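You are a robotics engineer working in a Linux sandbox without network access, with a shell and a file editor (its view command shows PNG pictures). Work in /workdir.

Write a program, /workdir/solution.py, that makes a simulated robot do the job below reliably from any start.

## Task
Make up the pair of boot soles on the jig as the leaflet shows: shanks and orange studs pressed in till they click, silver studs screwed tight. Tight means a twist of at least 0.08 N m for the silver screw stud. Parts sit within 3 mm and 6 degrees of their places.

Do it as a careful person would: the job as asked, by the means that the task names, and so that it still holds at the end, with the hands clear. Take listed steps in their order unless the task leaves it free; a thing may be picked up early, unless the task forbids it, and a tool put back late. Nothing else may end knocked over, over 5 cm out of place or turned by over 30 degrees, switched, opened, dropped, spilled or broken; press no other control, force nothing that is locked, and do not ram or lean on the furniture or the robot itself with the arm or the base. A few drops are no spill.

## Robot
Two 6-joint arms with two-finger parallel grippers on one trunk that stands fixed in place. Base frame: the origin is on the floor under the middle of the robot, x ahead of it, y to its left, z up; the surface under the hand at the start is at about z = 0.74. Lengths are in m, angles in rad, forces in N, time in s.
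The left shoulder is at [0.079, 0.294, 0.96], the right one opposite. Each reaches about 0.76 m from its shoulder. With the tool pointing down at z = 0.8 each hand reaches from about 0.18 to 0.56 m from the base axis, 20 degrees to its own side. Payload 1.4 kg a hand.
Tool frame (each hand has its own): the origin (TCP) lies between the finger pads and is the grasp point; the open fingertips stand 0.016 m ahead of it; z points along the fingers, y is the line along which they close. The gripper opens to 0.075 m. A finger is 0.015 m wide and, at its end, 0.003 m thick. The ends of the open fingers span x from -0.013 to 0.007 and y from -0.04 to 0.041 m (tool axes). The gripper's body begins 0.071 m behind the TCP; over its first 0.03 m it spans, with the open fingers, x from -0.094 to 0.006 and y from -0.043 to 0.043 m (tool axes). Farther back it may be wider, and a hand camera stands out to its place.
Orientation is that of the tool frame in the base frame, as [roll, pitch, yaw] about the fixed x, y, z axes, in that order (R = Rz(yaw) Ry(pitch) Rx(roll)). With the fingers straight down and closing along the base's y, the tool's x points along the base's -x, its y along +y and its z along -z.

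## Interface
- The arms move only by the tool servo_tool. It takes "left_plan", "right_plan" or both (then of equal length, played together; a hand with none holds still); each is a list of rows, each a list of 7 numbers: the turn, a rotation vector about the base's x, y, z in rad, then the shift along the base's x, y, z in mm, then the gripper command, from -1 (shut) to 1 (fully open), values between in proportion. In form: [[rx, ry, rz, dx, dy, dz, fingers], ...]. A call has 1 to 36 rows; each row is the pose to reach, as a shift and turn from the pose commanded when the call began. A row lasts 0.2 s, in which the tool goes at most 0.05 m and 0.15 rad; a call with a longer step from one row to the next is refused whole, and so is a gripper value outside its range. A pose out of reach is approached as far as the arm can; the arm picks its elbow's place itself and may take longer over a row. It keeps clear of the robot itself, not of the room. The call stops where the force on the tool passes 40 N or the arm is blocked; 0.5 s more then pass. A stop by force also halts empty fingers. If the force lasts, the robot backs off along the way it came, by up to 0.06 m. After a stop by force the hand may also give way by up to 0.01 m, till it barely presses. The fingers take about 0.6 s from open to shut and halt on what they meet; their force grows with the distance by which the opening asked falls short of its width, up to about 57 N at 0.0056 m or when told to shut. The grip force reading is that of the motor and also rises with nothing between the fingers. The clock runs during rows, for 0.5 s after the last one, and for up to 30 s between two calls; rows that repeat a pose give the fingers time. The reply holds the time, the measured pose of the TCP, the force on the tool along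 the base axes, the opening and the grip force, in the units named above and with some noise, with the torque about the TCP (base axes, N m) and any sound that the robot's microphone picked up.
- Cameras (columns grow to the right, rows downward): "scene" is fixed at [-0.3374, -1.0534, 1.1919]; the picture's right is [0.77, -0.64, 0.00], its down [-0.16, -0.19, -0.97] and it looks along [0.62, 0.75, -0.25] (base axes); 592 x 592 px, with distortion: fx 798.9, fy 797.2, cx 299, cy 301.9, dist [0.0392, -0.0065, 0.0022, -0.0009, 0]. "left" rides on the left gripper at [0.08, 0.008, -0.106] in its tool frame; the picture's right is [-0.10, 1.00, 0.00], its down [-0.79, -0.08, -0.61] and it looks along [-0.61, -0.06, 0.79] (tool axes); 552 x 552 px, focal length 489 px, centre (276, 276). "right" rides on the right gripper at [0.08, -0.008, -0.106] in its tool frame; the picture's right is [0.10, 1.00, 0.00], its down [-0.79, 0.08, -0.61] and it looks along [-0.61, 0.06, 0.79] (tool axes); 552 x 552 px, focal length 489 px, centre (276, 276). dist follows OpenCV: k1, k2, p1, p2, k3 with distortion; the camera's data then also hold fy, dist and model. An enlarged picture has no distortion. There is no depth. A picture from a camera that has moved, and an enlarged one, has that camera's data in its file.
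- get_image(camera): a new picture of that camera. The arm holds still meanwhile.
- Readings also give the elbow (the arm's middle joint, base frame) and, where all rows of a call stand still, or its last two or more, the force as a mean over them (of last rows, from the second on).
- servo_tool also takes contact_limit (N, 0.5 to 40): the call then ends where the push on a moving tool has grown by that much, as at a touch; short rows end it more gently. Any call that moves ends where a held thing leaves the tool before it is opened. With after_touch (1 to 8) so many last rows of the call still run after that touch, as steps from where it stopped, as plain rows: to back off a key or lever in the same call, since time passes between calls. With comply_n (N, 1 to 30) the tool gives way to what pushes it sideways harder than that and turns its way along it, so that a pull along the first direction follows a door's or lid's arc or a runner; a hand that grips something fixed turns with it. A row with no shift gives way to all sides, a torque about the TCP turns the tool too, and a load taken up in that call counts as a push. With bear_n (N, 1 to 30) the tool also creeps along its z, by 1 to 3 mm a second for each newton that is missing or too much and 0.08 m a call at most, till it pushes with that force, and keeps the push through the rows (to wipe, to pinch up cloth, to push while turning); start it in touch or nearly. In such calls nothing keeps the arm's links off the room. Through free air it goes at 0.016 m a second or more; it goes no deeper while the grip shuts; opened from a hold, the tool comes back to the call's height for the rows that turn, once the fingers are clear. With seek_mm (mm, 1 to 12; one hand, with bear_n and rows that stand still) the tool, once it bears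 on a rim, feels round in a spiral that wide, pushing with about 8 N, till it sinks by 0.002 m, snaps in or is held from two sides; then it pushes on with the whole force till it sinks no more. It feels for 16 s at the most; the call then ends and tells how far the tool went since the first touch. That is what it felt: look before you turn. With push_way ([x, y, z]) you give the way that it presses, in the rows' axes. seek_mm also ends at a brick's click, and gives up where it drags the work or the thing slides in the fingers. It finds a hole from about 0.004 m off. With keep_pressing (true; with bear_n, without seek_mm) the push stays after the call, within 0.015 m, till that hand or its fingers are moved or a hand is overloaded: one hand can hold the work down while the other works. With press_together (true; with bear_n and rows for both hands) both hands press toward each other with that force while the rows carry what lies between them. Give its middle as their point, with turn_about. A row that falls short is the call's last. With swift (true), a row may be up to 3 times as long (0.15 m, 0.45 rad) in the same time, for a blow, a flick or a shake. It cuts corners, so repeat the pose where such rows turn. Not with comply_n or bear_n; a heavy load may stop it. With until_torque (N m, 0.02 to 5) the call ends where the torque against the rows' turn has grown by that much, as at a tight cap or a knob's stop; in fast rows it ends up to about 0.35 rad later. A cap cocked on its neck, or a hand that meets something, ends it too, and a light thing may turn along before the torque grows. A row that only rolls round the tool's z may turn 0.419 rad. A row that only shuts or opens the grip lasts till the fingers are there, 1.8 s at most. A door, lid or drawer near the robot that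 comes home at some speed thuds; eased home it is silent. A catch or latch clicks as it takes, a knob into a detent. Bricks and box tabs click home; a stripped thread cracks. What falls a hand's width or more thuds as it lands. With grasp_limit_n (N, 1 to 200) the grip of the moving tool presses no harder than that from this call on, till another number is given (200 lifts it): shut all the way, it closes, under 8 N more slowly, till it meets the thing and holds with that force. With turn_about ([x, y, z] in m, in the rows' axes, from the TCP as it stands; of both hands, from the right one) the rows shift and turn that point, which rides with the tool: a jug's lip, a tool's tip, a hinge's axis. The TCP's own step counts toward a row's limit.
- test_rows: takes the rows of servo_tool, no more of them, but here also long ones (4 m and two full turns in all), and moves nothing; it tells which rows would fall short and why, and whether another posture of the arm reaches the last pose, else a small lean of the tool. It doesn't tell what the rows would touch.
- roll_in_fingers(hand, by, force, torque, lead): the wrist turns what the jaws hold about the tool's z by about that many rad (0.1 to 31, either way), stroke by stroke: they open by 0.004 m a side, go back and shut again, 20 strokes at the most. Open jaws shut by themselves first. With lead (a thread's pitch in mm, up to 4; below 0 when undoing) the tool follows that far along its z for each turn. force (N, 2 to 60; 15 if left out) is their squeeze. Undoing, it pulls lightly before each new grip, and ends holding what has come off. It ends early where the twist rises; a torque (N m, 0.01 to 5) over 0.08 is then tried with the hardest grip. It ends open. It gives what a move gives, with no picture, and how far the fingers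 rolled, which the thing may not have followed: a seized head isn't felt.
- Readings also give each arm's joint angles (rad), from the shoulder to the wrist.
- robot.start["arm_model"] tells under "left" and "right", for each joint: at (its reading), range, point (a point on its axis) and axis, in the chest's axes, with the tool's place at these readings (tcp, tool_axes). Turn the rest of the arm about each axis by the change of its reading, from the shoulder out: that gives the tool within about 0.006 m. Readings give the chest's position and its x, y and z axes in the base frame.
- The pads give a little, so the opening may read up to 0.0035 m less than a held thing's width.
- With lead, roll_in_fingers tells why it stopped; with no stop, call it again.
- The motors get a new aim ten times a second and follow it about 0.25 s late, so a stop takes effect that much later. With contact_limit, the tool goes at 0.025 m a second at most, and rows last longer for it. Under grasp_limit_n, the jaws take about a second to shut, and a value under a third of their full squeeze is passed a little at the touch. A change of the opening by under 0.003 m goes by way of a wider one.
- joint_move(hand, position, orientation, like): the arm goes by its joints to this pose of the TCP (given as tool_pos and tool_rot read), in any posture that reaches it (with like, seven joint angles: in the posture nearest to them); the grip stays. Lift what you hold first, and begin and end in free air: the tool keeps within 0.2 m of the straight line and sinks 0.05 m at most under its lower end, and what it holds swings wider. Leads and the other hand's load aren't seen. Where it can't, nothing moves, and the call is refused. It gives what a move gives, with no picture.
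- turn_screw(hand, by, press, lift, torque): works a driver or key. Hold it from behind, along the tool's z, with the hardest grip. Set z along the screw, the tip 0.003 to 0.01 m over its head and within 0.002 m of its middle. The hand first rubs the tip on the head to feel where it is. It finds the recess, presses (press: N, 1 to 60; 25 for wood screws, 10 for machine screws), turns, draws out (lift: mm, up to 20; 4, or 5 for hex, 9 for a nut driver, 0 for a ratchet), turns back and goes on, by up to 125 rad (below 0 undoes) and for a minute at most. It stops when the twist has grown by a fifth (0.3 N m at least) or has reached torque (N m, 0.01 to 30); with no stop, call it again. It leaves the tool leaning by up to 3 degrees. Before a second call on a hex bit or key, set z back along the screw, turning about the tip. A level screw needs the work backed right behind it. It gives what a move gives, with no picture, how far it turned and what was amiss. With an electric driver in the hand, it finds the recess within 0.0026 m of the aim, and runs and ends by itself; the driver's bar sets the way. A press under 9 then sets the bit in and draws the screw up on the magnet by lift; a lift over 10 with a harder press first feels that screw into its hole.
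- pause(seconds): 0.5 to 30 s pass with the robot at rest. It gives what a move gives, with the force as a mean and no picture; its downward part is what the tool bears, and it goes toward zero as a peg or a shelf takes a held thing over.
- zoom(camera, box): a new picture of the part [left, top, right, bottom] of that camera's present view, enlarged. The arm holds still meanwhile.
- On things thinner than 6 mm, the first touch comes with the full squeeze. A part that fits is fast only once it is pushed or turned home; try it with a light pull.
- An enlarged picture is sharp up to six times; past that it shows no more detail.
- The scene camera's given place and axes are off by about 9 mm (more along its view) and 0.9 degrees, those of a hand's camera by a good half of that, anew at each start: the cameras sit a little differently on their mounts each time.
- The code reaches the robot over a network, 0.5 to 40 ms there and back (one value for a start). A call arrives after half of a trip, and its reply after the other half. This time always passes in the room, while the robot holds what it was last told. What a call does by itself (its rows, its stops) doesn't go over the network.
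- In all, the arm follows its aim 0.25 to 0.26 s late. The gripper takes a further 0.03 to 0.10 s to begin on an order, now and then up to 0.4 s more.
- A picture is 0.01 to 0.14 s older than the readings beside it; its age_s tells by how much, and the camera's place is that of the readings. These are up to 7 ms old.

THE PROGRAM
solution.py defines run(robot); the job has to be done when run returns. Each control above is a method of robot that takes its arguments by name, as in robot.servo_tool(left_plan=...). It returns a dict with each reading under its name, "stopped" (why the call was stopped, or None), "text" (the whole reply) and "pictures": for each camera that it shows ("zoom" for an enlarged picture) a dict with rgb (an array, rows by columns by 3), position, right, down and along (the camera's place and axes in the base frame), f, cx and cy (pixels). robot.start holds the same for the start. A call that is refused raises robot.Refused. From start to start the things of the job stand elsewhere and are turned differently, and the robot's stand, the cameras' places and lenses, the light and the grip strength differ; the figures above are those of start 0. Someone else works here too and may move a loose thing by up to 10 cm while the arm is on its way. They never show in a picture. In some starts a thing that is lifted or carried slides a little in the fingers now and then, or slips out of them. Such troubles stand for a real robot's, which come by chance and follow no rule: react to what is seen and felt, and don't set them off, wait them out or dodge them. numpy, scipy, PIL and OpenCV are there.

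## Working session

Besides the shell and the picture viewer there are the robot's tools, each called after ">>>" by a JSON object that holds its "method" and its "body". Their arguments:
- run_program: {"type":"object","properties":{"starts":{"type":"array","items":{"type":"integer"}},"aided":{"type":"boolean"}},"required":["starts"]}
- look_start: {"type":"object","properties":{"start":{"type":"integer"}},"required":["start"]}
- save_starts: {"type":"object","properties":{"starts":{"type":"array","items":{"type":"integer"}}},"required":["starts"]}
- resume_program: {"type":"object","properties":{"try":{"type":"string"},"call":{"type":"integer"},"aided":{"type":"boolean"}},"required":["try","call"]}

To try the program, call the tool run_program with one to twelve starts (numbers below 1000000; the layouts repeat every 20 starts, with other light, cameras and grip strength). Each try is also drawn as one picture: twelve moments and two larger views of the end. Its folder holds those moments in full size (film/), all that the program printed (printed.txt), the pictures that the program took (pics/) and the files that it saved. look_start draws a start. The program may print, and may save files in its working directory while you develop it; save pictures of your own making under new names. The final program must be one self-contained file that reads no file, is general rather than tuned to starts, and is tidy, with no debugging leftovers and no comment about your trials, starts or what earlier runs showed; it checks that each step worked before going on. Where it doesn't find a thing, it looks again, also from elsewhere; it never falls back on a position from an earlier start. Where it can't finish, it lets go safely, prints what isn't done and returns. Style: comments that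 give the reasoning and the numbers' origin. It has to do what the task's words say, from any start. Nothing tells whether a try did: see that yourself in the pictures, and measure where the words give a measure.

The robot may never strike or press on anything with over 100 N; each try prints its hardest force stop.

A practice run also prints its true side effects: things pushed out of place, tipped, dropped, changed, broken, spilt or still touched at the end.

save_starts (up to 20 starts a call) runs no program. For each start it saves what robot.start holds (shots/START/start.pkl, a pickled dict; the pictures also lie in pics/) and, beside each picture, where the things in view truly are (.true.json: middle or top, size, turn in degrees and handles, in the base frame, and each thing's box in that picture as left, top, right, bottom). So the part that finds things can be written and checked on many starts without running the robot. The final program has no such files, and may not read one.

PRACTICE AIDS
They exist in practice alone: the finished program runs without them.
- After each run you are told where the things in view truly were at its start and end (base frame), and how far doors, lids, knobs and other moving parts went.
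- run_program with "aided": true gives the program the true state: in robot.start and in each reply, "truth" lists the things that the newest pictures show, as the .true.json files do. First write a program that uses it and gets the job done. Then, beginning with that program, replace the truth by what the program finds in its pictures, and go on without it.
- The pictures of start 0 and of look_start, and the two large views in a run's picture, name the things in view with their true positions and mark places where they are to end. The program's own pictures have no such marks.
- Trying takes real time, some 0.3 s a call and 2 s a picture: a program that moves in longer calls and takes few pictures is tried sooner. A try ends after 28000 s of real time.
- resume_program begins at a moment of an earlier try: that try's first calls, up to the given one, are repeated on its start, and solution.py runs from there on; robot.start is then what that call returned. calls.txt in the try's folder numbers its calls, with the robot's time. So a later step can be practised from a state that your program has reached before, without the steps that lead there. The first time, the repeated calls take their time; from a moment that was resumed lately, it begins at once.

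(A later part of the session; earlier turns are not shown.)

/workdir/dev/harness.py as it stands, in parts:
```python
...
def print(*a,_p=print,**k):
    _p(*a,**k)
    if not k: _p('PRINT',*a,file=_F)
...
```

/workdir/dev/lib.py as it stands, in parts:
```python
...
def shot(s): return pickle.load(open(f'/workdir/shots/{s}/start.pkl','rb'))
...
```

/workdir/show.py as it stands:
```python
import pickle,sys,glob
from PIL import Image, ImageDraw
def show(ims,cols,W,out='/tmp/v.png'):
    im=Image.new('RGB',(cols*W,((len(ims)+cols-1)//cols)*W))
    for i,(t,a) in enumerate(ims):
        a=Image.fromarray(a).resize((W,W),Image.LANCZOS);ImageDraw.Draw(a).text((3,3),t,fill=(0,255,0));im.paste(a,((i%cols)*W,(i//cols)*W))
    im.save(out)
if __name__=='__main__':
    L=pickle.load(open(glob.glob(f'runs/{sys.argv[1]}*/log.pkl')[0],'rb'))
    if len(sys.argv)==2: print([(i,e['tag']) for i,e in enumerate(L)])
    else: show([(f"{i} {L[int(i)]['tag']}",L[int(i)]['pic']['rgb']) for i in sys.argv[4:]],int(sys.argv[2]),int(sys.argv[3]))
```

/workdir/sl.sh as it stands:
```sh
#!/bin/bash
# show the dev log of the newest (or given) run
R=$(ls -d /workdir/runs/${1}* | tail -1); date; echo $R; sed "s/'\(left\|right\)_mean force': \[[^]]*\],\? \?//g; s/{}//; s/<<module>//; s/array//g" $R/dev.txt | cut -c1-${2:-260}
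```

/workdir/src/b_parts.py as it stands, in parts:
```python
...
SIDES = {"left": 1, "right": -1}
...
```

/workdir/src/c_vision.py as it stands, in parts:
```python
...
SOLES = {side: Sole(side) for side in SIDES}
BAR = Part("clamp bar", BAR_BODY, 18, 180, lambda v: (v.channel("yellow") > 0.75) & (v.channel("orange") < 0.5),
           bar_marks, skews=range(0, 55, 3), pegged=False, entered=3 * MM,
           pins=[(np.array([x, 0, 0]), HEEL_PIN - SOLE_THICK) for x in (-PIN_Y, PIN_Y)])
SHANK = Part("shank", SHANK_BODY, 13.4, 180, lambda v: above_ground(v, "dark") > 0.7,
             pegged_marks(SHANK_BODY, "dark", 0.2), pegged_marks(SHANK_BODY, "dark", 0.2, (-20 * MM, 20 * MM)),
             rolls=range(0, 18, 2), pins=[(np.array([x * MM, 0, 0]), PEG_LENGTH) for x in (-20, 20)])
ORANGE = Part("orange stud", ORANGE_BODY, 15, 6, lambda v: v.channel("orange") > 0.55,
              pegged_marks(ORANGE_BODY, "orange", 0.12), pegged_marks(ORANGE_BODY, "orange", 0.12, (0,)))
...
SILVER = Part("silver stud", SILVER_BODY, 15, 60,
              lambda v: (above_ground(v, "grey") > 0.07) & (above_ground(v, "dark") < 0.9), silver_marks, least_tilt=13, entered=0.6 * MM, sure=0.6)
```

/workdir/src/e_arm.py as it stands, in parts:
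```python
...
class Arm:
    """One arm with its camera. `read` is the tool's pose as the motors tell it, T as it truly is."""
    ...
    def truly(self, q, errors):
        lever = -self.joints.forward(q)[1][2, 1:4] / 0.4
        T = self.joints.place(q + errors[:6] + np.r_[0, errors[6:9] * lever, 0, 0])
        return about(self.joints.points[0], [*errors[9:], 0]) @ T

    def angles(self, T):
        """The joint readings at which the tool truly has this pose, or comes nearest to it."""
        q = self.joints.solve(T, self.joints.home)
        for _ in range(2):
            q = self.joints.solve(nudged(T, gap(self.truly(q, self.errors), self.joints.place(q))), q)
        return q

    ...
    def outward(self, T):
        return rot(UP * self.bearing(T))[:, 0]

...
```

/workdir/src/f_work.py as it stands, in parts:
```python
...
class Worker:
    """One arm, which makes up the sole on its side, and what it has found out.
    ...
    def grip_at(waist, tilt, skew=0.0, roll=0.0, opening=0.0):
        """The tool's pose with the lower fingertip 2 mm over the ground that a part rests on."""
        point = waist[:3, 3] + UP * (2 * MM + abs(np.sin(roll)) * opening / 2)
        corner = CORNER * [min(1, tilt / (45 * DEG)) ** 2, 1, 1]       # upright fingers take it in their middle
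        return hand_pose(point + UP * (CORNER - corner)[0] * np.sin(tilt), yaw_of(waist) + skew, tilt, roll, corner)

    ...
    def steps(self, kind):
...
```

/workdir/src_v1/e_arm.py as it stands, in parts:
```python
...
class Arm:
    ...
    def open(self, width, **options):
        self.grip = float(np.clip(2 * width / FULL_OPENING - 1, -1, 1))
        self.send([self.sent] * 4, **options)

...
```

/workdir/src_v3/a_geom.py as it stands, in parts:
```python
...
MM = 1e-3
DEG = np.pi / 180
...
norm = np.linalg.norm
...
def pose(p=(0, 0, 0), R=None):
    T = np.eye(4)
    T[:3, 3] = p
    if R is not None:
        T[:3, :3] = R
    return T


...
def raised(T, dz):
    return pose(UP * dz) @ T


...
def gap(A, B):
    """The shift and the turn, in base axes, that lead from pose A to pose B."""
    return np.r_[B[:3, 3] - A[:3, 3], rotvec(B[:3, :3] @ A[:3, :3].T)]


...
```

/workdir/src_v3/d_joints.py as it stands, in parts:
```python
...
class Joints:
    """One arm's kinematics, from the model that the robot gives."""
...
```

```bash
cd /workdir; ./sl.sh 023_start2 200 | awk '/===== 14 right/,/===== 15/' | grep -v "fit " ; ./sl.sh 023_start2 200 | awk '/===== 17/,0' | grep -v "fit "
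```

```text
===== 14 right silver stud 03:46:36
#300 t=532.7  right go<take<once  (18, ([-160.0, -232.5, 11.0])) -> [444.4 -298.7 793.9] F [-1.1, -0.5, 0.0] M [0.0, 0.01, -0.02] w 0.0329 0.0   3.3s
#301 pic 112 right ['take', 'once'] 1.1s
#302 t=535.3  right creep<take<once  (9, ([7.2, 6.0, -17.8])) -> [452.2 -292.5 777.0] F [-0.8, -0.5, -0.2] M [0.01, 0.0, 0.01] w 0.0329 0.1   1.8s
   CREEP take way [7.2 6.0 -17.8] [0.0 0.1 0.2] off [0.6 0.1 1.0] [0.1 0.2 -0.1]
#303 pic 113 right ['take', 'once'] 0.9s
#304 t=536.8  right creep<take<once  (4, ([0.5, 0.9, -5.7])) -> [454.7 -289.7 771.3] F [-0.7, -0.2, 1.2] M [-0.01, 0.04, 0.02] w 0.0329 0.0   1.0s
   CREEP take way [0.5 0.9 -5.7] [-0.1 -0.2 0.4] off [2.1 1.8 0.1] [0.1 -0.1 0.1]
#305 t=538.1  right jaws<take<once  (3, ([0.0, 0.0, 0.0])) -> [454.6 -290.4 771.2] F [-2.5, -0.8, 0.0] M [0.0, 0.01, 0.0] w 0.0141 51.0   1.4s
#306 t=545.4  right go<enter<screw_in  (33, ([8.9, 261.1, 29.7])) -> [463.5 -31.9 801.3] F [-1.3, -0.7, 0.0] M [-0.02, 0.02, 0.01] w 0.0141 50.9   7.8s
#307 pic 114 right ['see_work', 'enter'] 1.1s
#308 t=547.8  right land<enter<screw_in  (8, ([1.0, 4.9, -10.8])) -> [464.8 -25.9 790.8] F [-0.8, 0.0, 0.8] M [-0.01, 0.02, 0.02] w 0.0141 51.0   2.7s
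   LAND h 3 lead [1.5 1.6 -2.1] [0.2 0.2 0.0] off [0.9 0.7 0.2] [0.1 0.2 0.2]
#309 t=549.0  right press<enter<screw_in  (3, ([-3.1, -2.1, -6.9])) -> [464.4 -26.5 788.3] F [0.8, -0.7, 1.7] M [-0.04, 0.04, 0.02] w 0.0141 50.7   2.2s
#310 pic 115 right ['see_work', 'enter'] 1.6s
   MISS silver stud [[-4.2, -3.3, 7.9]] lean [0.4 0.4 -0.1] held [3.0 -0.2 18.7] tilt 12.7
#311 t=551.9  right land<enter<screw_in  (11, ([2.6, 5.5, -2.7])) -> [466.4 -21.8 787.4] F [1.6, 0.7, 2.8] M [0.01, 0.14, 0.04] w 0.0141 51.1   6.7s
   LAND h -2 lead [0.8 1.0 -2.2] [0.1 0.1 -0.2] off [0.1 0.2 -1.0] [0.0 0.5 -0.3]
#312 pic 116 right ['see_work', 'enter'] 1.1s
   MISS silver stud [[-0.0, -0.2, 6.1]] lean [0.8 1.1 -0.7] held [2.2 -0.2 19.7] tilt 12.5
#313 t=558.3  right screw_in<once<persist {'until_torque': 0.15} (24, ([2.4, 5.8, 5.6])) -> [466.4 -16.2 787.1] F [-7.7, -5.6, 1.3] M [0.04, -0.12, 0.02] w 0.0141 50.9   14.5s
#314 t=561.8  right screw_in<once<persist {'swift': True} (15, ([-0.8, -4.4, -0.4])) -> [467.9 -19.4 786.0] F [-1.8, 0.0, 0.3] M [0.01, -0.01, 0.01] w 0.0259 0.1   4.1s
#315 t=563.1  right jaws<screw_in<once  (3, ([0.0, 0.0, 0.0])) -> [465.9 -20.8 786.0] F [-1.5, -1.7, -0.2] M [0.08, -0.03, 0.0] w 0.0141 14.4   2.7s
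#316 t=566.7  right screw_in<once<persist {'until_torque': 0.15, 'swift': True} (12, ([-0.4, 3.3, 0.2])) -> [466.5 -16.9 785.5] F [-6.3, -4.5, -0.8] M [0.05, -0.05, 0.06] w 0.0141 15.1   12.0s
#317 t=570.4  right screw_in<once<persist {'swift': True} (15, ([-0.8, -4.4, -0.4])) -> [466.3 -21.2 786.4] F [-0.7, -0.8, -0.1] M [0.0, -0.04, -0.03] w 0.0264 0.1   4.5s
#318 t=571.8  right jaws<screw_in<once  (3, ([0.0, 0.0, 0.0])) -> [465.4 -20.9 785.9] F [-4.3, -2.7, -0.2] M [0.09, -0.07, 0.03] w 0.0143 14.8   3.7s
#319 t=574.9  right screw_in<once<persist {'until_torque': 0.15, 'swift': True} (12, ([0.6, 4.3, -0.3])) -> [466.7 -17.1 785.3] F [-7.2, -5.5, 0.3] M [-0.05, -0.08, 0.05] w 0.0143 14.4   11.2s
#320 t=578.8  right screw_in<once<persist {'swift': True} (15, ([-0.8, -4.4, -0.4])) -> [466.2 -20.5 785.0] F [7.6, 3.1, -0.4] M [-0.07, 0.05, 0.02] w 0.0263 0.1   4.2s
#321 t=580.1  right jaws<screw_in<once  (3, ([0.0, 0.0, 0.0])) -> [465.6 -21.0 783.9] F [-7.7, -5.6, 0.1] M [0.05, 0.0, 0.04] w 0.0145 15.3   3.8s
#322 t=584.5  right screw_in<once<persist {'until_torque': 0.15, 'swift': True} (12, ([0.6, 3.9, 0.2])) -> [466.1 -17.0 783.7] F [-8.0, -5.8, -1.2] M [0.01, -0.04, 0.06] w 0.0145 14.6   14.3s
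#323 t=588.2  right screw_in<once<persist {'swift': True} (15, ([-0.8, -4.4, -0.4])) -> [466.0 -22.1 785.9] F [-0.3, -0.7, 0.1] M [-0.02, -0.04, -0.03] w 0.0266 0.1   4.2s
#324 t=589.6  right jaws<screw_in<once  (3, ([0.0, 0.0, 0.0])) -> [466.5 -21.7 786.0] F [1.7, 0.7, 1.6] M [0.01, 0.05, -0.01] w 0.0145 14.1   2.7s
#325 t=594.2  right screw_in<once<persist {'until_torque': 0.15, 'swift': True} (12, ([0.8, 4.9, -0.6])) -> [466.1 -16.0 785.2] F [-3.6, -2.5, -0.8] M [-0.04, 0.01, 0.07] w 0.0145 14.0   15.9s
#326 t=597.9  right screw_in<once<persist {'swift': True} (15, ([-0.8, -4.4, -0.4])) -> [466.6 -21.3 783.7] F [0.4, -0.3, -0.1] M [-0.03, -0.02, -0.02] w 0.0266 0.1   5.6s
#327 t=599.2  right jaws<screw_in<once  (3, ([0.0, 0.0, 0.0])) -> [465.8 -21.2 783.9] F [-1.7, 0.1, 0.4] M [0.03, 0.01, 0.0] w 0.0146 14.0   3.5s
#328 t=603.2  right screw_in<once<persist {'until_torque': 0.15, 'swift': True} (12, ([0.4, 4.4, 0.4])) -> [466.0 -16.5 783.5] F [-3.5, -1.7, -0.3] M [-0.05, 0.0, 0.06] w 0.0146 14.3   15.5s
#329 t=606.9  right screw_in<once<persist {'swift': True} (15, ([-0.8, -4.4, -0.4])) -> [466.7 -21.6 785.3] F [0.3, 0.2, 0.5] M [-0.03, -0.03, -0.03] w 0.0263 0.0   4.9s
#330 t=608.3  right jaws<screw_in<once  (3, ([0.0, 0.0, 0.0])) -> [466.3 -21.7 785.3] F [2.4, 0.4, 1.7] M [0.02, 0.01, -0.03] w 0.0142 14.6   3.9s
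#331 t=612.2  right screw_in<once<persist {'until_torque': 0.15, 'swift': True} (12, ([0.3, 4.6, -0.9])) -> [465.1 -15.0 784.4] F [-7.6, -4.9, 1.4] M [0.06, -0.05, 0.06] w 0.0142 14.5   16.8s
#332 t=615.9  right screw_in<once<persist {'swift': True} (15, ([-0.8, -4.4, -0.4])) -> [466.5 -22.4 783.3] F [4.3, 2.6, -1.1] M [-0.03, -0.07, -0.06] w 0.0266 0.1   6.6s
#333 t=617.3  right jaws<screw_in<once  (3, ([0.0, 0.0, 0.0])) -> [465.8 -20.9 782.9] F [3.6, 2.1, 1.3] M [-0.08, 0.07, -0.02] w 0.0144 14.5   4.1s
#334 t=621.6  right screw_in<once<persist {'until_torque': 0.15, 'swift': True} (12, ([0.5, 5.1, 0.0])) -> [465.2 -15.7 782.2] F [-7.7, -5.1, 0.2] M [0.03, 0.01, 0.1] w 0.0144 15.0   16.6s
#335 t=625.4  right screw_in<once<persist {'swift': True} (15, ([-0.8, -4.4, -0.4])) -> [466.0 -20.1 782.8] F [6.1, 1.9, -0.5] M [-0.06, 0.03, 0.05] w 0.026 0.1   5.5s
#336 t=626.8  right jaws<screw_in<once  (3, ([0.0, 0.0, 0.0])) -> [465.5 -19.9 782.4] F [1.5, 0.6, 1.4] M [0.01, 0.01, 0.01] w 0.0142 14.7   3.6s
#337 t=629.9  right screw_in<once<persist {'until_torque': 0.15, 'swift': True} (12, ([0.8, 3.7, 0.0])) -> [465.7 -15.9 781.8] F [-6.0, -3.0, 0.8] M [-0.05, 0.05, 0.09] w 0.0142 15.0   14.0s
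#338 t=633.7  right screw_in<once<persist {'swift': True} (15, ([-0.8, -4.4, -0.4])) -> [464.9 -21.5 781.8] F [-1.6, -0.9, -0.3] M [-0.02, -0.02, 0.01] w 0.0262 0.1   7.4s
#339 t=635.0  right jaws<screw_in<once  (3, ([0.0, 0.0, 0.0])) -> [465.3 -21.6 781.8] F [-4.0, -3.0, 0.6] M [0.0, -0.01, -0.03] w 0.0142 14.5   3.2s
#340 t=638.6  right screw_in<once<persist {'until_torque': 0.15, 'swift': True} (12, ([1.4, 4.6, 0.3])) -> [466.2 -17.3 781.6] F [-0.3, -0.2, 0.9] M [-0.07, -0.07, 0.06] w 0.0142 14.5   18.6s
#341 t=642.3  right screw_in<once<persist {'swift': True} (15, ([-0.8, -4.4, -0.4])) -> [464.5 -20.5 781.7] F [-7.0, -6.1, 0.7] M [0.09, -0.01, -0.06] w 0.0263 0.1   9.5s
#342 t=643.6  right jaws<screw_in<once  (3, ([0.0, 0.0, 0.0])) -> [464.7 -20.0 781.0] F [-2.0, -1.6, 0.0] M [0.09, -0.05, 0.02] w 0.0143 14.8   3.9s
#343 t=649.6  right screw_in<once<persist {'until_torque': 0.15} (24, ([1.6, 4.0, 0.1])) -> [466.5 -17.0 780.6] F [-2.2, -2.0, 0.1] M [-0.04, -0.04, 0.05] w 0.0143 14.3   34.5s
#344 t=653.3  right screw_in<once<persist {'swift': True} (15, ([-0.8, -4.4, -0.4])) -> [465.1 -22.1 780.8] F [-5.9, -3.5, 0.0] M [-0.01, -0.02, -0.02] w 0.0264 0.1   9.8s
#345 t=654.6  right jaws<screw_in<once  (3, ([0.0, 0.0, 0.0])) -> [466.4 -21.3 781.2] F [2.0, 2.2, 0.6] M [-0.01, 0.01, -0.02] w 0.0143 13.8   4.5s
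#346 t=661.0  right screw_in<once<persist {'until_torque': 0.15} (24, ([1.3, 4.9, 0.3])) -> [466.6 -15.1 781.4] F [3.9, 1.8, 0.7] M [0.01, 0.05, 0.17] w 0.0143 14.5   35.5s
#347 t=664.7  right screw_in<once<persist {'swift': True} (15, ([-0.8, -4.4, -0.4])) -> [466.7 -20.9 780.1] F [3.6, 1.3, 0.0] M [-0.02, 0.03, -0.04] w 0.0263 0.4   13.6s
#348 t=666.1  right jaws<screw_in<once  (3, ([0.0, 0.0, 0.0])) -> [466.1 -21.1 780.6] F [2.0, 1.1, 0.4] M [0.01, 0.01, 0.07] w 0.0144 15.1   4.9s
#349 t=667.5  right screw_in<once<persist {'until_torque': 0.15} (24, ([0.3, 4.2, 0.7])) -> [466.1 -21.6 780.7] F [-0.4, 0.6, 0.8] M [-0.01, -0.06, 0.01] w 0.0151 26.2 stopped in row 3 (right hand): t
   TEXT ['stopped in row 3 (right hand): the torque grew by the amount asked; the commanded pose is now the measured one']
#350 t=668.6  right screw_in<once<persist  (3, ([0.0, 0.0, 0.0])) -> [466.1 -21.6 780.8] F [0.2, -0.1, -0.6] M [-0.05, -0.03, 0.16] w 0.0151 26.6   5.2s
#351 t=669.8  right screw_in<once<persist  (3, ([0.0, 0.0, 0.0])) -> [466.1 -21.3 780.8] F [1.8, 0.7, 1.0] M [0.04, 0.0, 0.29] w 0.0151 25.9   6.7s
#352 t=670.5  right screw_in<once<persist  (1, ([-0.1, 0.2, 0.1])) -> [466.2 -21.8 780.9] F [-3.0, -1.6, -0.3] M [0.03, -0.08, 0.09] w 0.0151 25.8   4.1s
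#353 t=671.9  right jaws<let_go<screw_in  (3, ([0.0, 0.0, 0.0])) -> [466.0 -21.2 780.8] F [0.6, 0.3, 0.1] M [-0.04, 0.02, 0.01] w 0.0273 0.1   3.7s
CHECKPOINT silver stud 353
===== 15 right silver stud 03:53:24
===== 17 left silver stud 04:07:01
#463 t=963.1  left go<take<once  (17, ([3.8, 172.3, 12.3])) -> [465.8 216.7 795.5] F [-1.5, 0.5, 0.7] M [-0.03, 0.04, -0.01] w 0.0332 0.0   3.4s
#464 pic 127 left ['take', 'once'] 1.1s
#465 t=965.5  left creep<take<once  (9, ([5.0, -6.7, -18.4])) -> [470.7 209.7 777.3] F [-1.2, -0.1, 0.5] M [-0.01, 0.04, -0.02] w 0.0332 0.1   1.8s
   CREEP take way [6.2 -5.7 -18.4] [-0.2 -0.1 0.1] off [0.0 -0.1 0.3] [-0.0 0.0 -0.1]
#466 pic 128 left ['take', 'once'] 1.1s
#467 t=967.0  left creep<take<once  (4, ([1.0, -2.0, -5.2])) -> [473.5 207.7 773.7] F [-1.5, 0.6, 0.0] M [-0.01, 0.03, -0.02] w 0.0332 0.1   1.0s
   CREEP take way [1.4 -1.7 -5.2] [0.0 -0.0 0.4] off [1.8 0.4 1.5] [-0.2 -0.5 0.2]
#468 t=968.8  left jaws<take<once  (3, ([0.0, 0.0, 0.0])) -> [473.3 207.5 772.5] F [-0.6, 0.0, -0.1] M [-0.02, -0.01, -0.06] w 0.0138 50.9   1.6s
#469 t=973.9  left go<enter<screw_in  (22, ([-9.0, -114.4, 28.7])) -> [463.0 92.8 800.5] F [-0.3, 0.1, 0.0] M [-0.02, -0.01, -0.01] w 0.0138 50.7   5.4s
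#470 pic 129 left ['see_work', 'enter'] 1.1s
#471 t=976.3  left land<enter<screw_in  (8, ([2.2, -3.7, -10.0])) -> [466.4 89.1 791.5] F [-1.3, 1.0, 0.7] M [-0.01, 0.05, 0.0] w 0.0138 51.0   3.0s
   LAND h 3 lead [1.3 0.3 -1.4] [0.1 -0.4 0.6] off [1.1 0.6 1.0] [0.3 -0.4 0.1]
#472 t=977.4  left press<enter<screw_in  (3, ([-3.6, 2.2, -6.2])) -> [465.2 89.4 787.7] F [-1.9, 1.1, 1.6] M [-0.02, -0.01, -0.01] w 0.0138 50.6   3.4s
#473 pic 130 left ['see_work', 'enter'] 1.2s
   MISS silver stud [[-4.0, 4.5, 7.2]] lean [1.2 -0.7 -0.1] held [2.6 0.1 19.1] tilt 11.8
#474 t=980.5  left land<enter<screw_in  (11, ([1.8, -6.7, -4.0])) -> [467.7 85.4 787.5] F [-1.4, 1.2, 2.9] M [0.05, 0.03, 0.0] w 0.0138 50.8   9.1s
   LAND h -2 lead [0.4 -0.2 -2.2] [-0.1 -0.1 0.6] off [0.1 1.8 -0.3] [0.2 -0.2 0.1]
#475 pic 131 left ['see_work', 'enter'] 1.3s
   MISS silver stud [[-0.2, -2.8, 2.5]] lean [-5.7 0.7 -0.7] held [8.4 -0.2 22.7] tilt 10.7
```

```bash
cd /workdir; ./sl.sh 023_start2 250 | awk '/===== 12 right/,/===== 13/' ; ./sl.sh 023_start2 250 | awk '/===== 17/,0' | grep "fit "
```

```text
===== 12 right orange stud 03:45:04
#266 t=476.2  right go<take<once  (18, ([-117.5, -244.0, 10.7])) -> [532.0 -298.4 793.9] F [-2.1, 0.4, 1.1] M [-0.01, 0.02, 0.04] w 0.0327 0.0   2.9s
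#267 pic 101 right ['take', 'once'] 1.1s
   fit see share 1.00 n 71 x [-1.1 -0.1 -0.3 0.0 0.0 -0.1 -0.6] doubt [0.9 0.1 0.5 0.3 0.3 2.0] T [544.1 -293.8 752.2] [0.0 0.0 12.2]
#268 t=478.6  right creep<take<once  (9, ([7.1, 5.9, -18.2])) -> [540.5 -291.7 777.4] F [-2.4, 0.0, -0.1] M [0.01, 0.02, 0.0] w 0.0327 0.0   1.6s
   CREEP take way [7.1 5.9 -18.2] [0.0 -0.2 -0.2] off [1.5 0.7 1.7] [0.2 -0.0 0.3]
#269 pic 102 right ['take', 'once'] 1.0s
   fit see share 1.00 n 77 x [-0.0 -0.3 -0.3 -0.0 0.0 -0.1 -0.8] doubt [1.0 0.1 0.4 0.3 0.3 2.0] T [544.1 -294.1 752.2] [-0.0 0.0 12.1]
#270 t=480.3  right creep<take<once  (5, ([0.0, 0.6, -6.8])) -> [543.3 -291.7 772.4] F [0.4, 1.0, 1.4] M [-0.03, 0.01, 0.05] w 0.0327 0.1   1.1s
   CREEP take way [0.1 0.6 -6.8] [-0.2 0.0 -0.4] off [2.7 -0.6 1.8] [0.1 -0.6 0.2]
#271 t=481.6  right jaws<take<once  (3, ([0.0, 0.0, 0.0])) -> [543.5 -291.8 772.7] F [-1.6, -0.1, 3.8] M [-0.05, -0.04, 0.02] w 0.0135 50.9   1.6s
#272 t=486.3  right go<enter<press_in  (20, ([63.9, 272.2, 33.7])) -> [605.2 -19.7 804.3] F [-2.4, -1.6, 0.1] M [0.02, 0.01, -0.01] w 0.0135 50.5   5.2s
#273 pic 103 right ['see_work', 'enter'] 1.1s
   fit see_held share 1.00 n 55 x [0.9 0.2 0.1 3.9 0.2 0.0 -0.7 -0.3] doubt [1.0 0.1 0.4 0.8 1.6 1.5] T [609.6 -23.4 781.9] [3.9 0.9 27.6]
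   fit see_held share 1.00 n 56 x [1.4 0.0 -0.6 0.7 0.8 0.1 -0.2 -0.2] doubt [1.5 0.1 0.6 0.7 1.7 2.9] T [610.8 -22.6 781.3] [4.4 1.8 27.7]
   fit see_held share 1.00 n 56 x [0.6 0.0 -0.2 0.0 0.3 0.0 -0.1 -0.2] doubt [1.5 0.1 0.6 0.7 1.7 2.9] T [611.3 -22.3 781.0] [4.4 2.1 27.8]
   fit see_jig share 0.87 n 174 x [-0.5 0.3 0.4 0.1 0.2 0.2 -0.0 0.1 0.2 -0.4] doubt [0.2 0.1 0.2 0.1 0.1 0.1] T [510.6 12.2 751.3] [0.3 -0.1 -0.1]
#274 t=488.9  right land<enter<press_in  (8, ([0.6, 6.4, -12.2])) -> [606.0 -13.6 793.4] F [-2.0, -1.7, -0.1] M [0.0, 0.0, 0.01] w 0.0135 50.7   2.8s
   LAND h 3 lead [1.3 0.4 -2.5] [-0.1 -0.0 -0.1] off [0.1 -0.3 1.3] [0.1 0.1 -0.3]
#275 t=490.2  right press<enter<press_in  (4, ([-8.0, -4.1, -13.9])) -> [604.6 -14.2 789.2] F [-1.0, -1.6, 2.5] M [-0.02, 0.06, 0.01] w 0.0135 51.1   2.7s
#276 pic 104 right ['see_work', 'enter'] 1.0s
   fit see_held share 0.77 n 43 x [0.5 0.1 0.0 0.8 -2.5 -0.0 -0.3 -0.5] doubt [1.0 0.1 0.4 0.8 1.8 1.5] T [609.7 -19.7 767.5] [1.4 -1.8 27.3]
   fit see_jig share 0.80 n 151 x [-0.5 -0.4 -0.4 -0.1 0.1 0.0 -0.0 -0.0 0.1 -0.4] doubt [0.2 0.1 0.2 0.1 0.1 0.1] T [510.1 11.8 751.1] [0.1 0.1 -0.1]
   MISS orange stud [[-5.5, -4.5, 7.8]] lean [1.7 -1.5 -0.4] held [9.3 0.2 18.6] tilt 36.8
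#277 t=493.6  right land<enter<press_in  (13, ([2.5, 7.3, -2.0])) -> [609.9 -5.4 789.3] F [0.2, -0.3, 2.3] M [-0.05, 0.01, 0.0] w 0.0135 50.9   8.2s
   LAND h -2 lead [1.2 0.7 -3.6] [-0.1 -0.1 0.1] off [4.7 0.6 -0.1] [0.2 -0.9 0.3]
#278 pic 105 right ['see_work', 'enter'] 1.7s
   fit see_held share 0.85 n 47 x [-0.1 -0.1 -0.2 -1.1 1.4 0.0 -0.3 -0.1] doubt [1.0 0.1 0.5 0.7 1.6 1.5] T [616.4 -10.7 766.6] [-1.3 0.2 28.0]
   fit see_jig share 0.84 n 153 x [0.2 -0.3 0.0 0.1 -0.0 -0.1 -0.0 -0.0 -0.0 -0.6] doubt [0.2 0.1 0.1 0.1 0.1 0.1] T [510.4 11.5 751.1] [0.2 0.0 -0.2]
   MISS orange stud [[5.0, 0.9, 6.7]] lean [-1.5 -0.2 0.4] held [8.5 0.2 20.5] tilt 35.7
   MISS orange stud [[5.0, 0.9, 6.7]] lean [-1.5 -0.2 0.4] held [8.5 0.2 20.5] tilt 35.7
#279 t=497.2  right land<enter<press_in  (14, ([-2.3, -2.4, 0.2])) -> [605.3 -8.9 784.1] F [2.4, 0.8, 2.0] M [-0.03, 0.03, -0.01] w 0.0135 50.8   7.4s
   LAND h -2 lead [-1.6 0.4 -3.6] [-0.1 -0.1 -0.1] off [-0.7 0.3 -5.5] [-0.1 -0.2 -0.1]
#280 pic 106 right ['see_work', 'enter'] 1.0s
   fit see_held share 0.67 n 36 x [0.3 0.1 0.0 0.2 0.2 0.0 -0.3 0.0] doubt [1.1 0.1 0.4 1.2 1.9 1.5] T [611.8 -13.8 761.5] [0.1 0.0 27.5]
   fit see_held share 0.67 n 36 x [0.6 0.0 -0.2 0.0 0.0 -0.0 -0.2 0.0] doubt [1.8 0.2 0.7 1.4 2.3 2.9] T [612.3 -13.5 761.2] [0.2 0.1 27.5]
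   fit see_held share 0.67 n 37 x [0.4 0.1 -0.1 0.2 -0.0 -0.1 -0.1 -0.0] doubt [1.9 0.2 0.7 1.4 2.4 2.9] T [612.6 -13.3 761.1] [0.4 0.1 27.4]
   fit see_held share 0.67 n 37 x [0.2 0.0 -0.1 0.1 -0.1 -0.0 -0.1 0.0] doubt [1.9 0.2 0.7 1.4 2.4 2.9] T [612.8 -13.1 761.0] [0.5 0.0 27.4]
   fit see_held share 0.67 n 37 x [0.2 -0.0 -0.1 -0.3 -0.3 -0.1 -0.1 -0.0] doubt [1.9 0.2 0.7 1.4 2.5 2.9] T [613.0 -13.1 760.9] [0.3 -0.3 27.3]
   fit see_jig share 0.80 n 123 x [0.2 0.3 0.4 -0.1 -0.0 0.1 -0.0 0.0 -0.0 -0.3] doubt [0.2 0.1 0.2 0.1 0.1 0.1] T [510.5 11.7 751.4] [0.1 0.0 -0.1]
   MISS orange stud [[-0.9, 0.1, 1.3]] lean [0.3 -0.3 -0.4] held [8.3 0.3 20.4] tilt 36.2
#281 t=499.1  right press<press_in<once  (5, ([-14.8, -7.7, -23.5])) -> [604.5 -8.7 781.8] F [0.1, 0.2, 3.4] M [0.08, 0.02, 0.03] w 0.0135 51.2  {'heard': 'snap'} 4.9s
   TEXT ['heard: snap']
#282 t=500.9  right press<press_in<once  (6, ([20.6, 10.7, 33.7])) -> [604.6 -9.1 783.3] F [-1.1, -1.4, -0.2] M [0.07, -0.02, 0.01] w 0.0135 50.4   4.4s
#283 t=502.2  right jaws<let_go<press_in  (3, ([0.0, 0.0, 0.0])) -> [604.6 -9.1 783.5] F [-0.6, -0.3, 0.4] M [0.01, -0.01, 0.01] w 0.0276 0.1   1.5s
CHECKPOINT orange stud 283
===== 13 right orange stud 03:45:57
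   fit see share 0.83 n 109 x [-0.4 0.5 0.1 -0.1 -0.1 -0.4 -0.3 0.4 0.1 0.1] doubt [0.4 0.1 0.4 0.3 0.3 1.1] T [468.1 214.1 752.6] [-0.1 -0.1 7.2]
   fit see share 0.72 n 98 x [-0.2 -0.2 0.2 -0.0 -0.1 0.4 -0.1 0.3 -0.0 0.3] doubt [0.4 0.1 0.4 0.3 0.3 1.1] T [467.9 213.9 752.7] [-0.0 -0.1 7.6]
   fit see_held share 0.87 n 60 x [-0.2 0.2 0.9 -0.5 -1.9 -0.1 -0.0 0.2 0.0 0.0] doubt [0.6 0.2 0.7 1.2 1.2 1.3] T [457.4 100.7 780.8] [0.5 -1.7 61.8]
   fit see_jig share 0.93 n 144 x [-1.5 -0.8 0.3 0.0 0.2 -0.5 -0.0 0.2 0.4 -0.4] doubt [0.2 0.3 0.9 0.4 0.2 0.1] T [504.0 17.8 751.3] [-0.1 0.0 -0.3]
   fit see_held share 0.81 n 55 x [-0.6 0.0 0.8 -0.0 -0.9 -0.0 0.0 0.1 0.0 0.1] doubt [0.6 0.2 0.7 1.1 1.2 1.2] T [459.3 97.0 768.3] [0.7 -1.2 62.1]
   fit see_jig share 0.93 n 119 x [-0.0 1.0 -0.2 0.1 0.1 0.2 -0.0 0.0 0.3 -0.4] doubt [0.2 0.2 0.8 0.4 0.1 0.1] T [504.0 18.6 751.2] [-0.0 0.1 -0.1]
   fit see_held share 0.52 n 42 x [-3.7 0.3 -4.3 -0.4 -1.2 -0.1 0.1 -0.2 0.0 0.2] doubt [0.7 0.3 0.8 1.4 1.6 1.3] T [460.1 90.2 762.7] [0.4 -1.4 62.2]
   fit see_held share 0.68 n 52 x [-2.6 -0.3 1.4 -1.0 6.3 -0.3 0.1 -0.2 0.0 0.2] doubt [0.8 0.4 1.0 1.6 1.4 1.8] T [459.2 87.8 764.0] [-3.9 3.6 61.8]
   fit see_held share 0.69 n 53 x [-1.0 -0.1 0.9 -0.6 0.6 -0.5 0.0 -0.2 0.0 0.2] doubt [0.8 0.3 0.9 1.5 1.4 1.8] T [458.9 86.9 765.0] [-4.8 3.9 61.3]
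   fit see_jig share 0.88 n 84 x [0.1 -0.9 -0.1 -0.1 -0.1 -0.1 -0.0 0.0 0.4 -0.5] doubt [0.1 0.2 0.3 0.2 0.1 0.1] T [504.1 17.8 751.1] [-0.1 0.1 -0.2]
```

```bash
cd /workdir; python3 - <<'E'
import cv2,numpy as np
ims=[]
for n in (114,115,116,129,130,131):
    a=cv2.imread('runs/023_start2/o%03d.jpg'%n);ims.append(cv2.resize(a[330:630,370:670] if n>120 else a[330:630,430:730],(520,520),interpolation=cv2.INTER_CUBIC))
cv2.imwrite('/tmp/v.png',np.vstack([np.hstack(ims[:3]),np.hstack(ims[3:])]))
E
```

```text
(no output)
```

View /tmp/v.png

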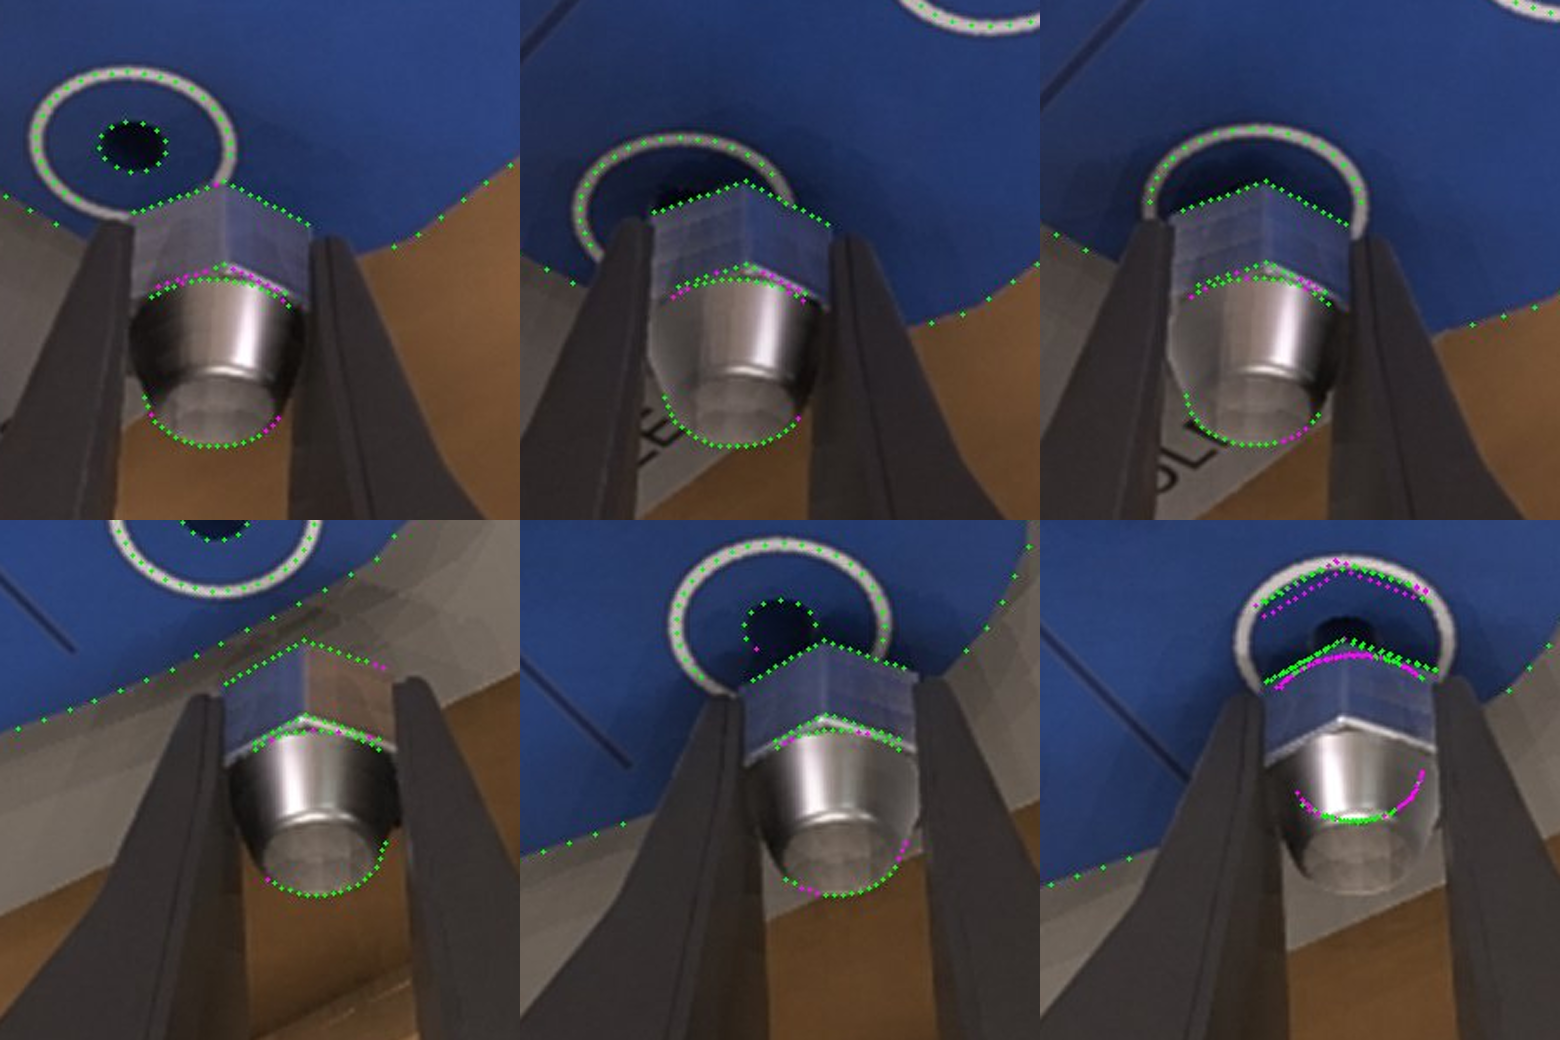

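```bash
cd /workdir; cat > dev/ck.py <<'E'
import pickle as _pk
_PARTS={p.name:p for p in [BAR,SHANK,ORANGE,SILVER,*SOLES.values()]}
def restore(run,n=None):
    class U(_pk.Unpickler):
        def persistent_load(s,i): return None if i=='rob' else _PARTS[i]
    out={};fs=sorted(glob.glob(f'/workdir/runs/{run}*/ck_{n or "*"}.pkl'),key=lambda f:int(f.split('ck_')[1][:-4]))
    for k,(w,a,j) in U(open(fs[0],'rb')).load().items():
        W=Worker.__new__(Worker);W.__dict__.update(w)
        W.arm=Arm.__new__(Arm);W.arm.__dict__.update(a);W.arm.joints=Joints.__new__(Joints);W.arm.joints.__dict__.update(j);out[k]=W
    return out
E
cat > dev/t34.py <<'E'
exec(open('dev/lib.py').read());exec(open('dev/ck.py').read())
print(shot(1)['arm_model']['right']['range'])
for run in ['023_start1','023_start2','020_start0','020_start3','020_start4']:
  W=restore(run)
  for s in SIDES:
    w=W[s];arm=w.arm;_,part,seat=w.steps('orange')[0];out=[]
    for low in(.6,.45,.3,.15):
      arm.joints.low[2]=low;row=[]
      for margin in(6,2):
        for tilt in np.arange(25,60)*DEG:
            T=w.grip_at(raised(w.jig@seat,7*MM),tilt);T=pose(arm.outward(T)*margin*MM)@T;m=gap(arm.truly(arm.angles(T),arm.errors),T)
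            if norm(m[:3])<.5*MM and norm(m[3:])<.4*DEG: break
        row.append(round(tilt/DEG))
      out.append((low,row))
    print(run,s,out,'jig',w.jig[:2,3],'err',(arm.errors/DEG).round(1))
print([np.round(shot(s)['chest position'],3).tolist() for s in range(8)])
E
python3 dev/t34.py; grep -rn "balk\|short" runs/00[2-9]*/printed.txt runs/01*/printed.txt runs/01*/dev.txt 2>/dev/null | cut -c1-420 | head -20
```

```text
[[-2.58309, 3.01942], [-1.53589, 2.05949], [0.0, 0.0], [0.03491, 3.05433], [-1.53589, 1.53589], [0.03491, 3.10669], [-2.05949, 2.05949]]
023_start1 left [(0.6, [40, 39]), (0.45, [38, 37]), (0.3, [38, 37]), (0.15, [38, 37])] jig [0.509 0.023] err [-0.   0.6  0.7  0.6  2.5  0.5  0.2 -0.2  0.8 -0.  -0.9]
023_start1 right [(0.6, [46, 45]), (0.45, [45, 44]), (0.3, [44, 43]), (0.15, [44, 43])] jig [0.516 0.021] err [-0.   0.   0.4 -1.8 -1.2  0.7  0.1 -0.1  0.9 -0.1 -0.6]
023_start2 left [(0.6, [40, 39]), (0.45, [38, 37]), (0.3, [37, 36]), (0.15, [37, 37])] jig [0.505 0.018] err [ 0.   0.4  0.8  0.6  0.8 -1.7  0.1 -0.   0.5  0.1 -0.9]
023_start2 right [(0.6, [44, 43]), (0.45, [43, 42]), (0.3, [42, 41]), (0.15, [42, 41])] jig [0.511 0.012] err [ 0.   0.9  0.7 -0.6  0.9 -2.   0.1 -0.   0.7 -0.1 -1.3]
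020_start0 left [(0.6, [40, 39]), (0.45, [39, 38]), (0.3, [38, 37]), (0.15, [38, 37])] jig [0.511 0.024] err [ 0.   0.9  0.9 -0.4  2.5 -2.9  0.2  0.2  0.5  0.1 -1.7]
020_start0 right [(0.6, [44, 42]), (0.45, [42, 41]), (0.3, [41, 40]), (0.15, [42, 41])] jig [0.506 0.019] err [ 0.   0.7 -0.1  1.  -0.8  0.5  0.1 -0.3  1.3 -0.2 -0.6]
020_start3 left [(0.6, [41, 40]), (0.45, [40, 39]), (0.3, [39, 38]), (0.15, [39, 38])] jig [0.508 0.011] err [ 0.   0.9  0.6 -0.4 -0.6  2.4  0.1 -0.1  0.8  0.1 -1.3]
020_start3 right [(0.6, [46, 45]), (0.45, [44, 43]), (0.3, [43, 42]), (0.15, [44, 43])] jig [0.514 0.018] err [ 0.   0.4  0.7 -1.8 -0.9 -0.3  0.1 -0.   0.6 -0.2 -1. ]
020_start4 left [(0.6, [42, 41]), (0.45, [41, 39]), (0.3, [40, 39]), (0.15, [40, 39])] jig [0.513 0.013] err [ 0.  -0.   0.9 -1.4 -0.5  1.2  0.2  0.   0.6  0.2 -0.8]
020_start4 right [(0.6, [43, 42]), (0.45, [41, 40]), (0.3, [41, 40]), (0.15, [41, 40])] jig [0.502 0.019] err [ 0.   0.9  0.6  1.3 -0.6 -0.5  0.1 -0.1  1.2 -0.1 -1.1]
[[-0.0, 0.0, 0.96], [-0.0, 0.0, 0.96], [0.0, -0.0, 0.96], [0.0, -0.0, 0.96], [0.0, 0.0, 0.96], [-0.0, 0.0, 0.96], [0.0, 0.0, 0.96], [0.0, 0.0, 0.96]]
```

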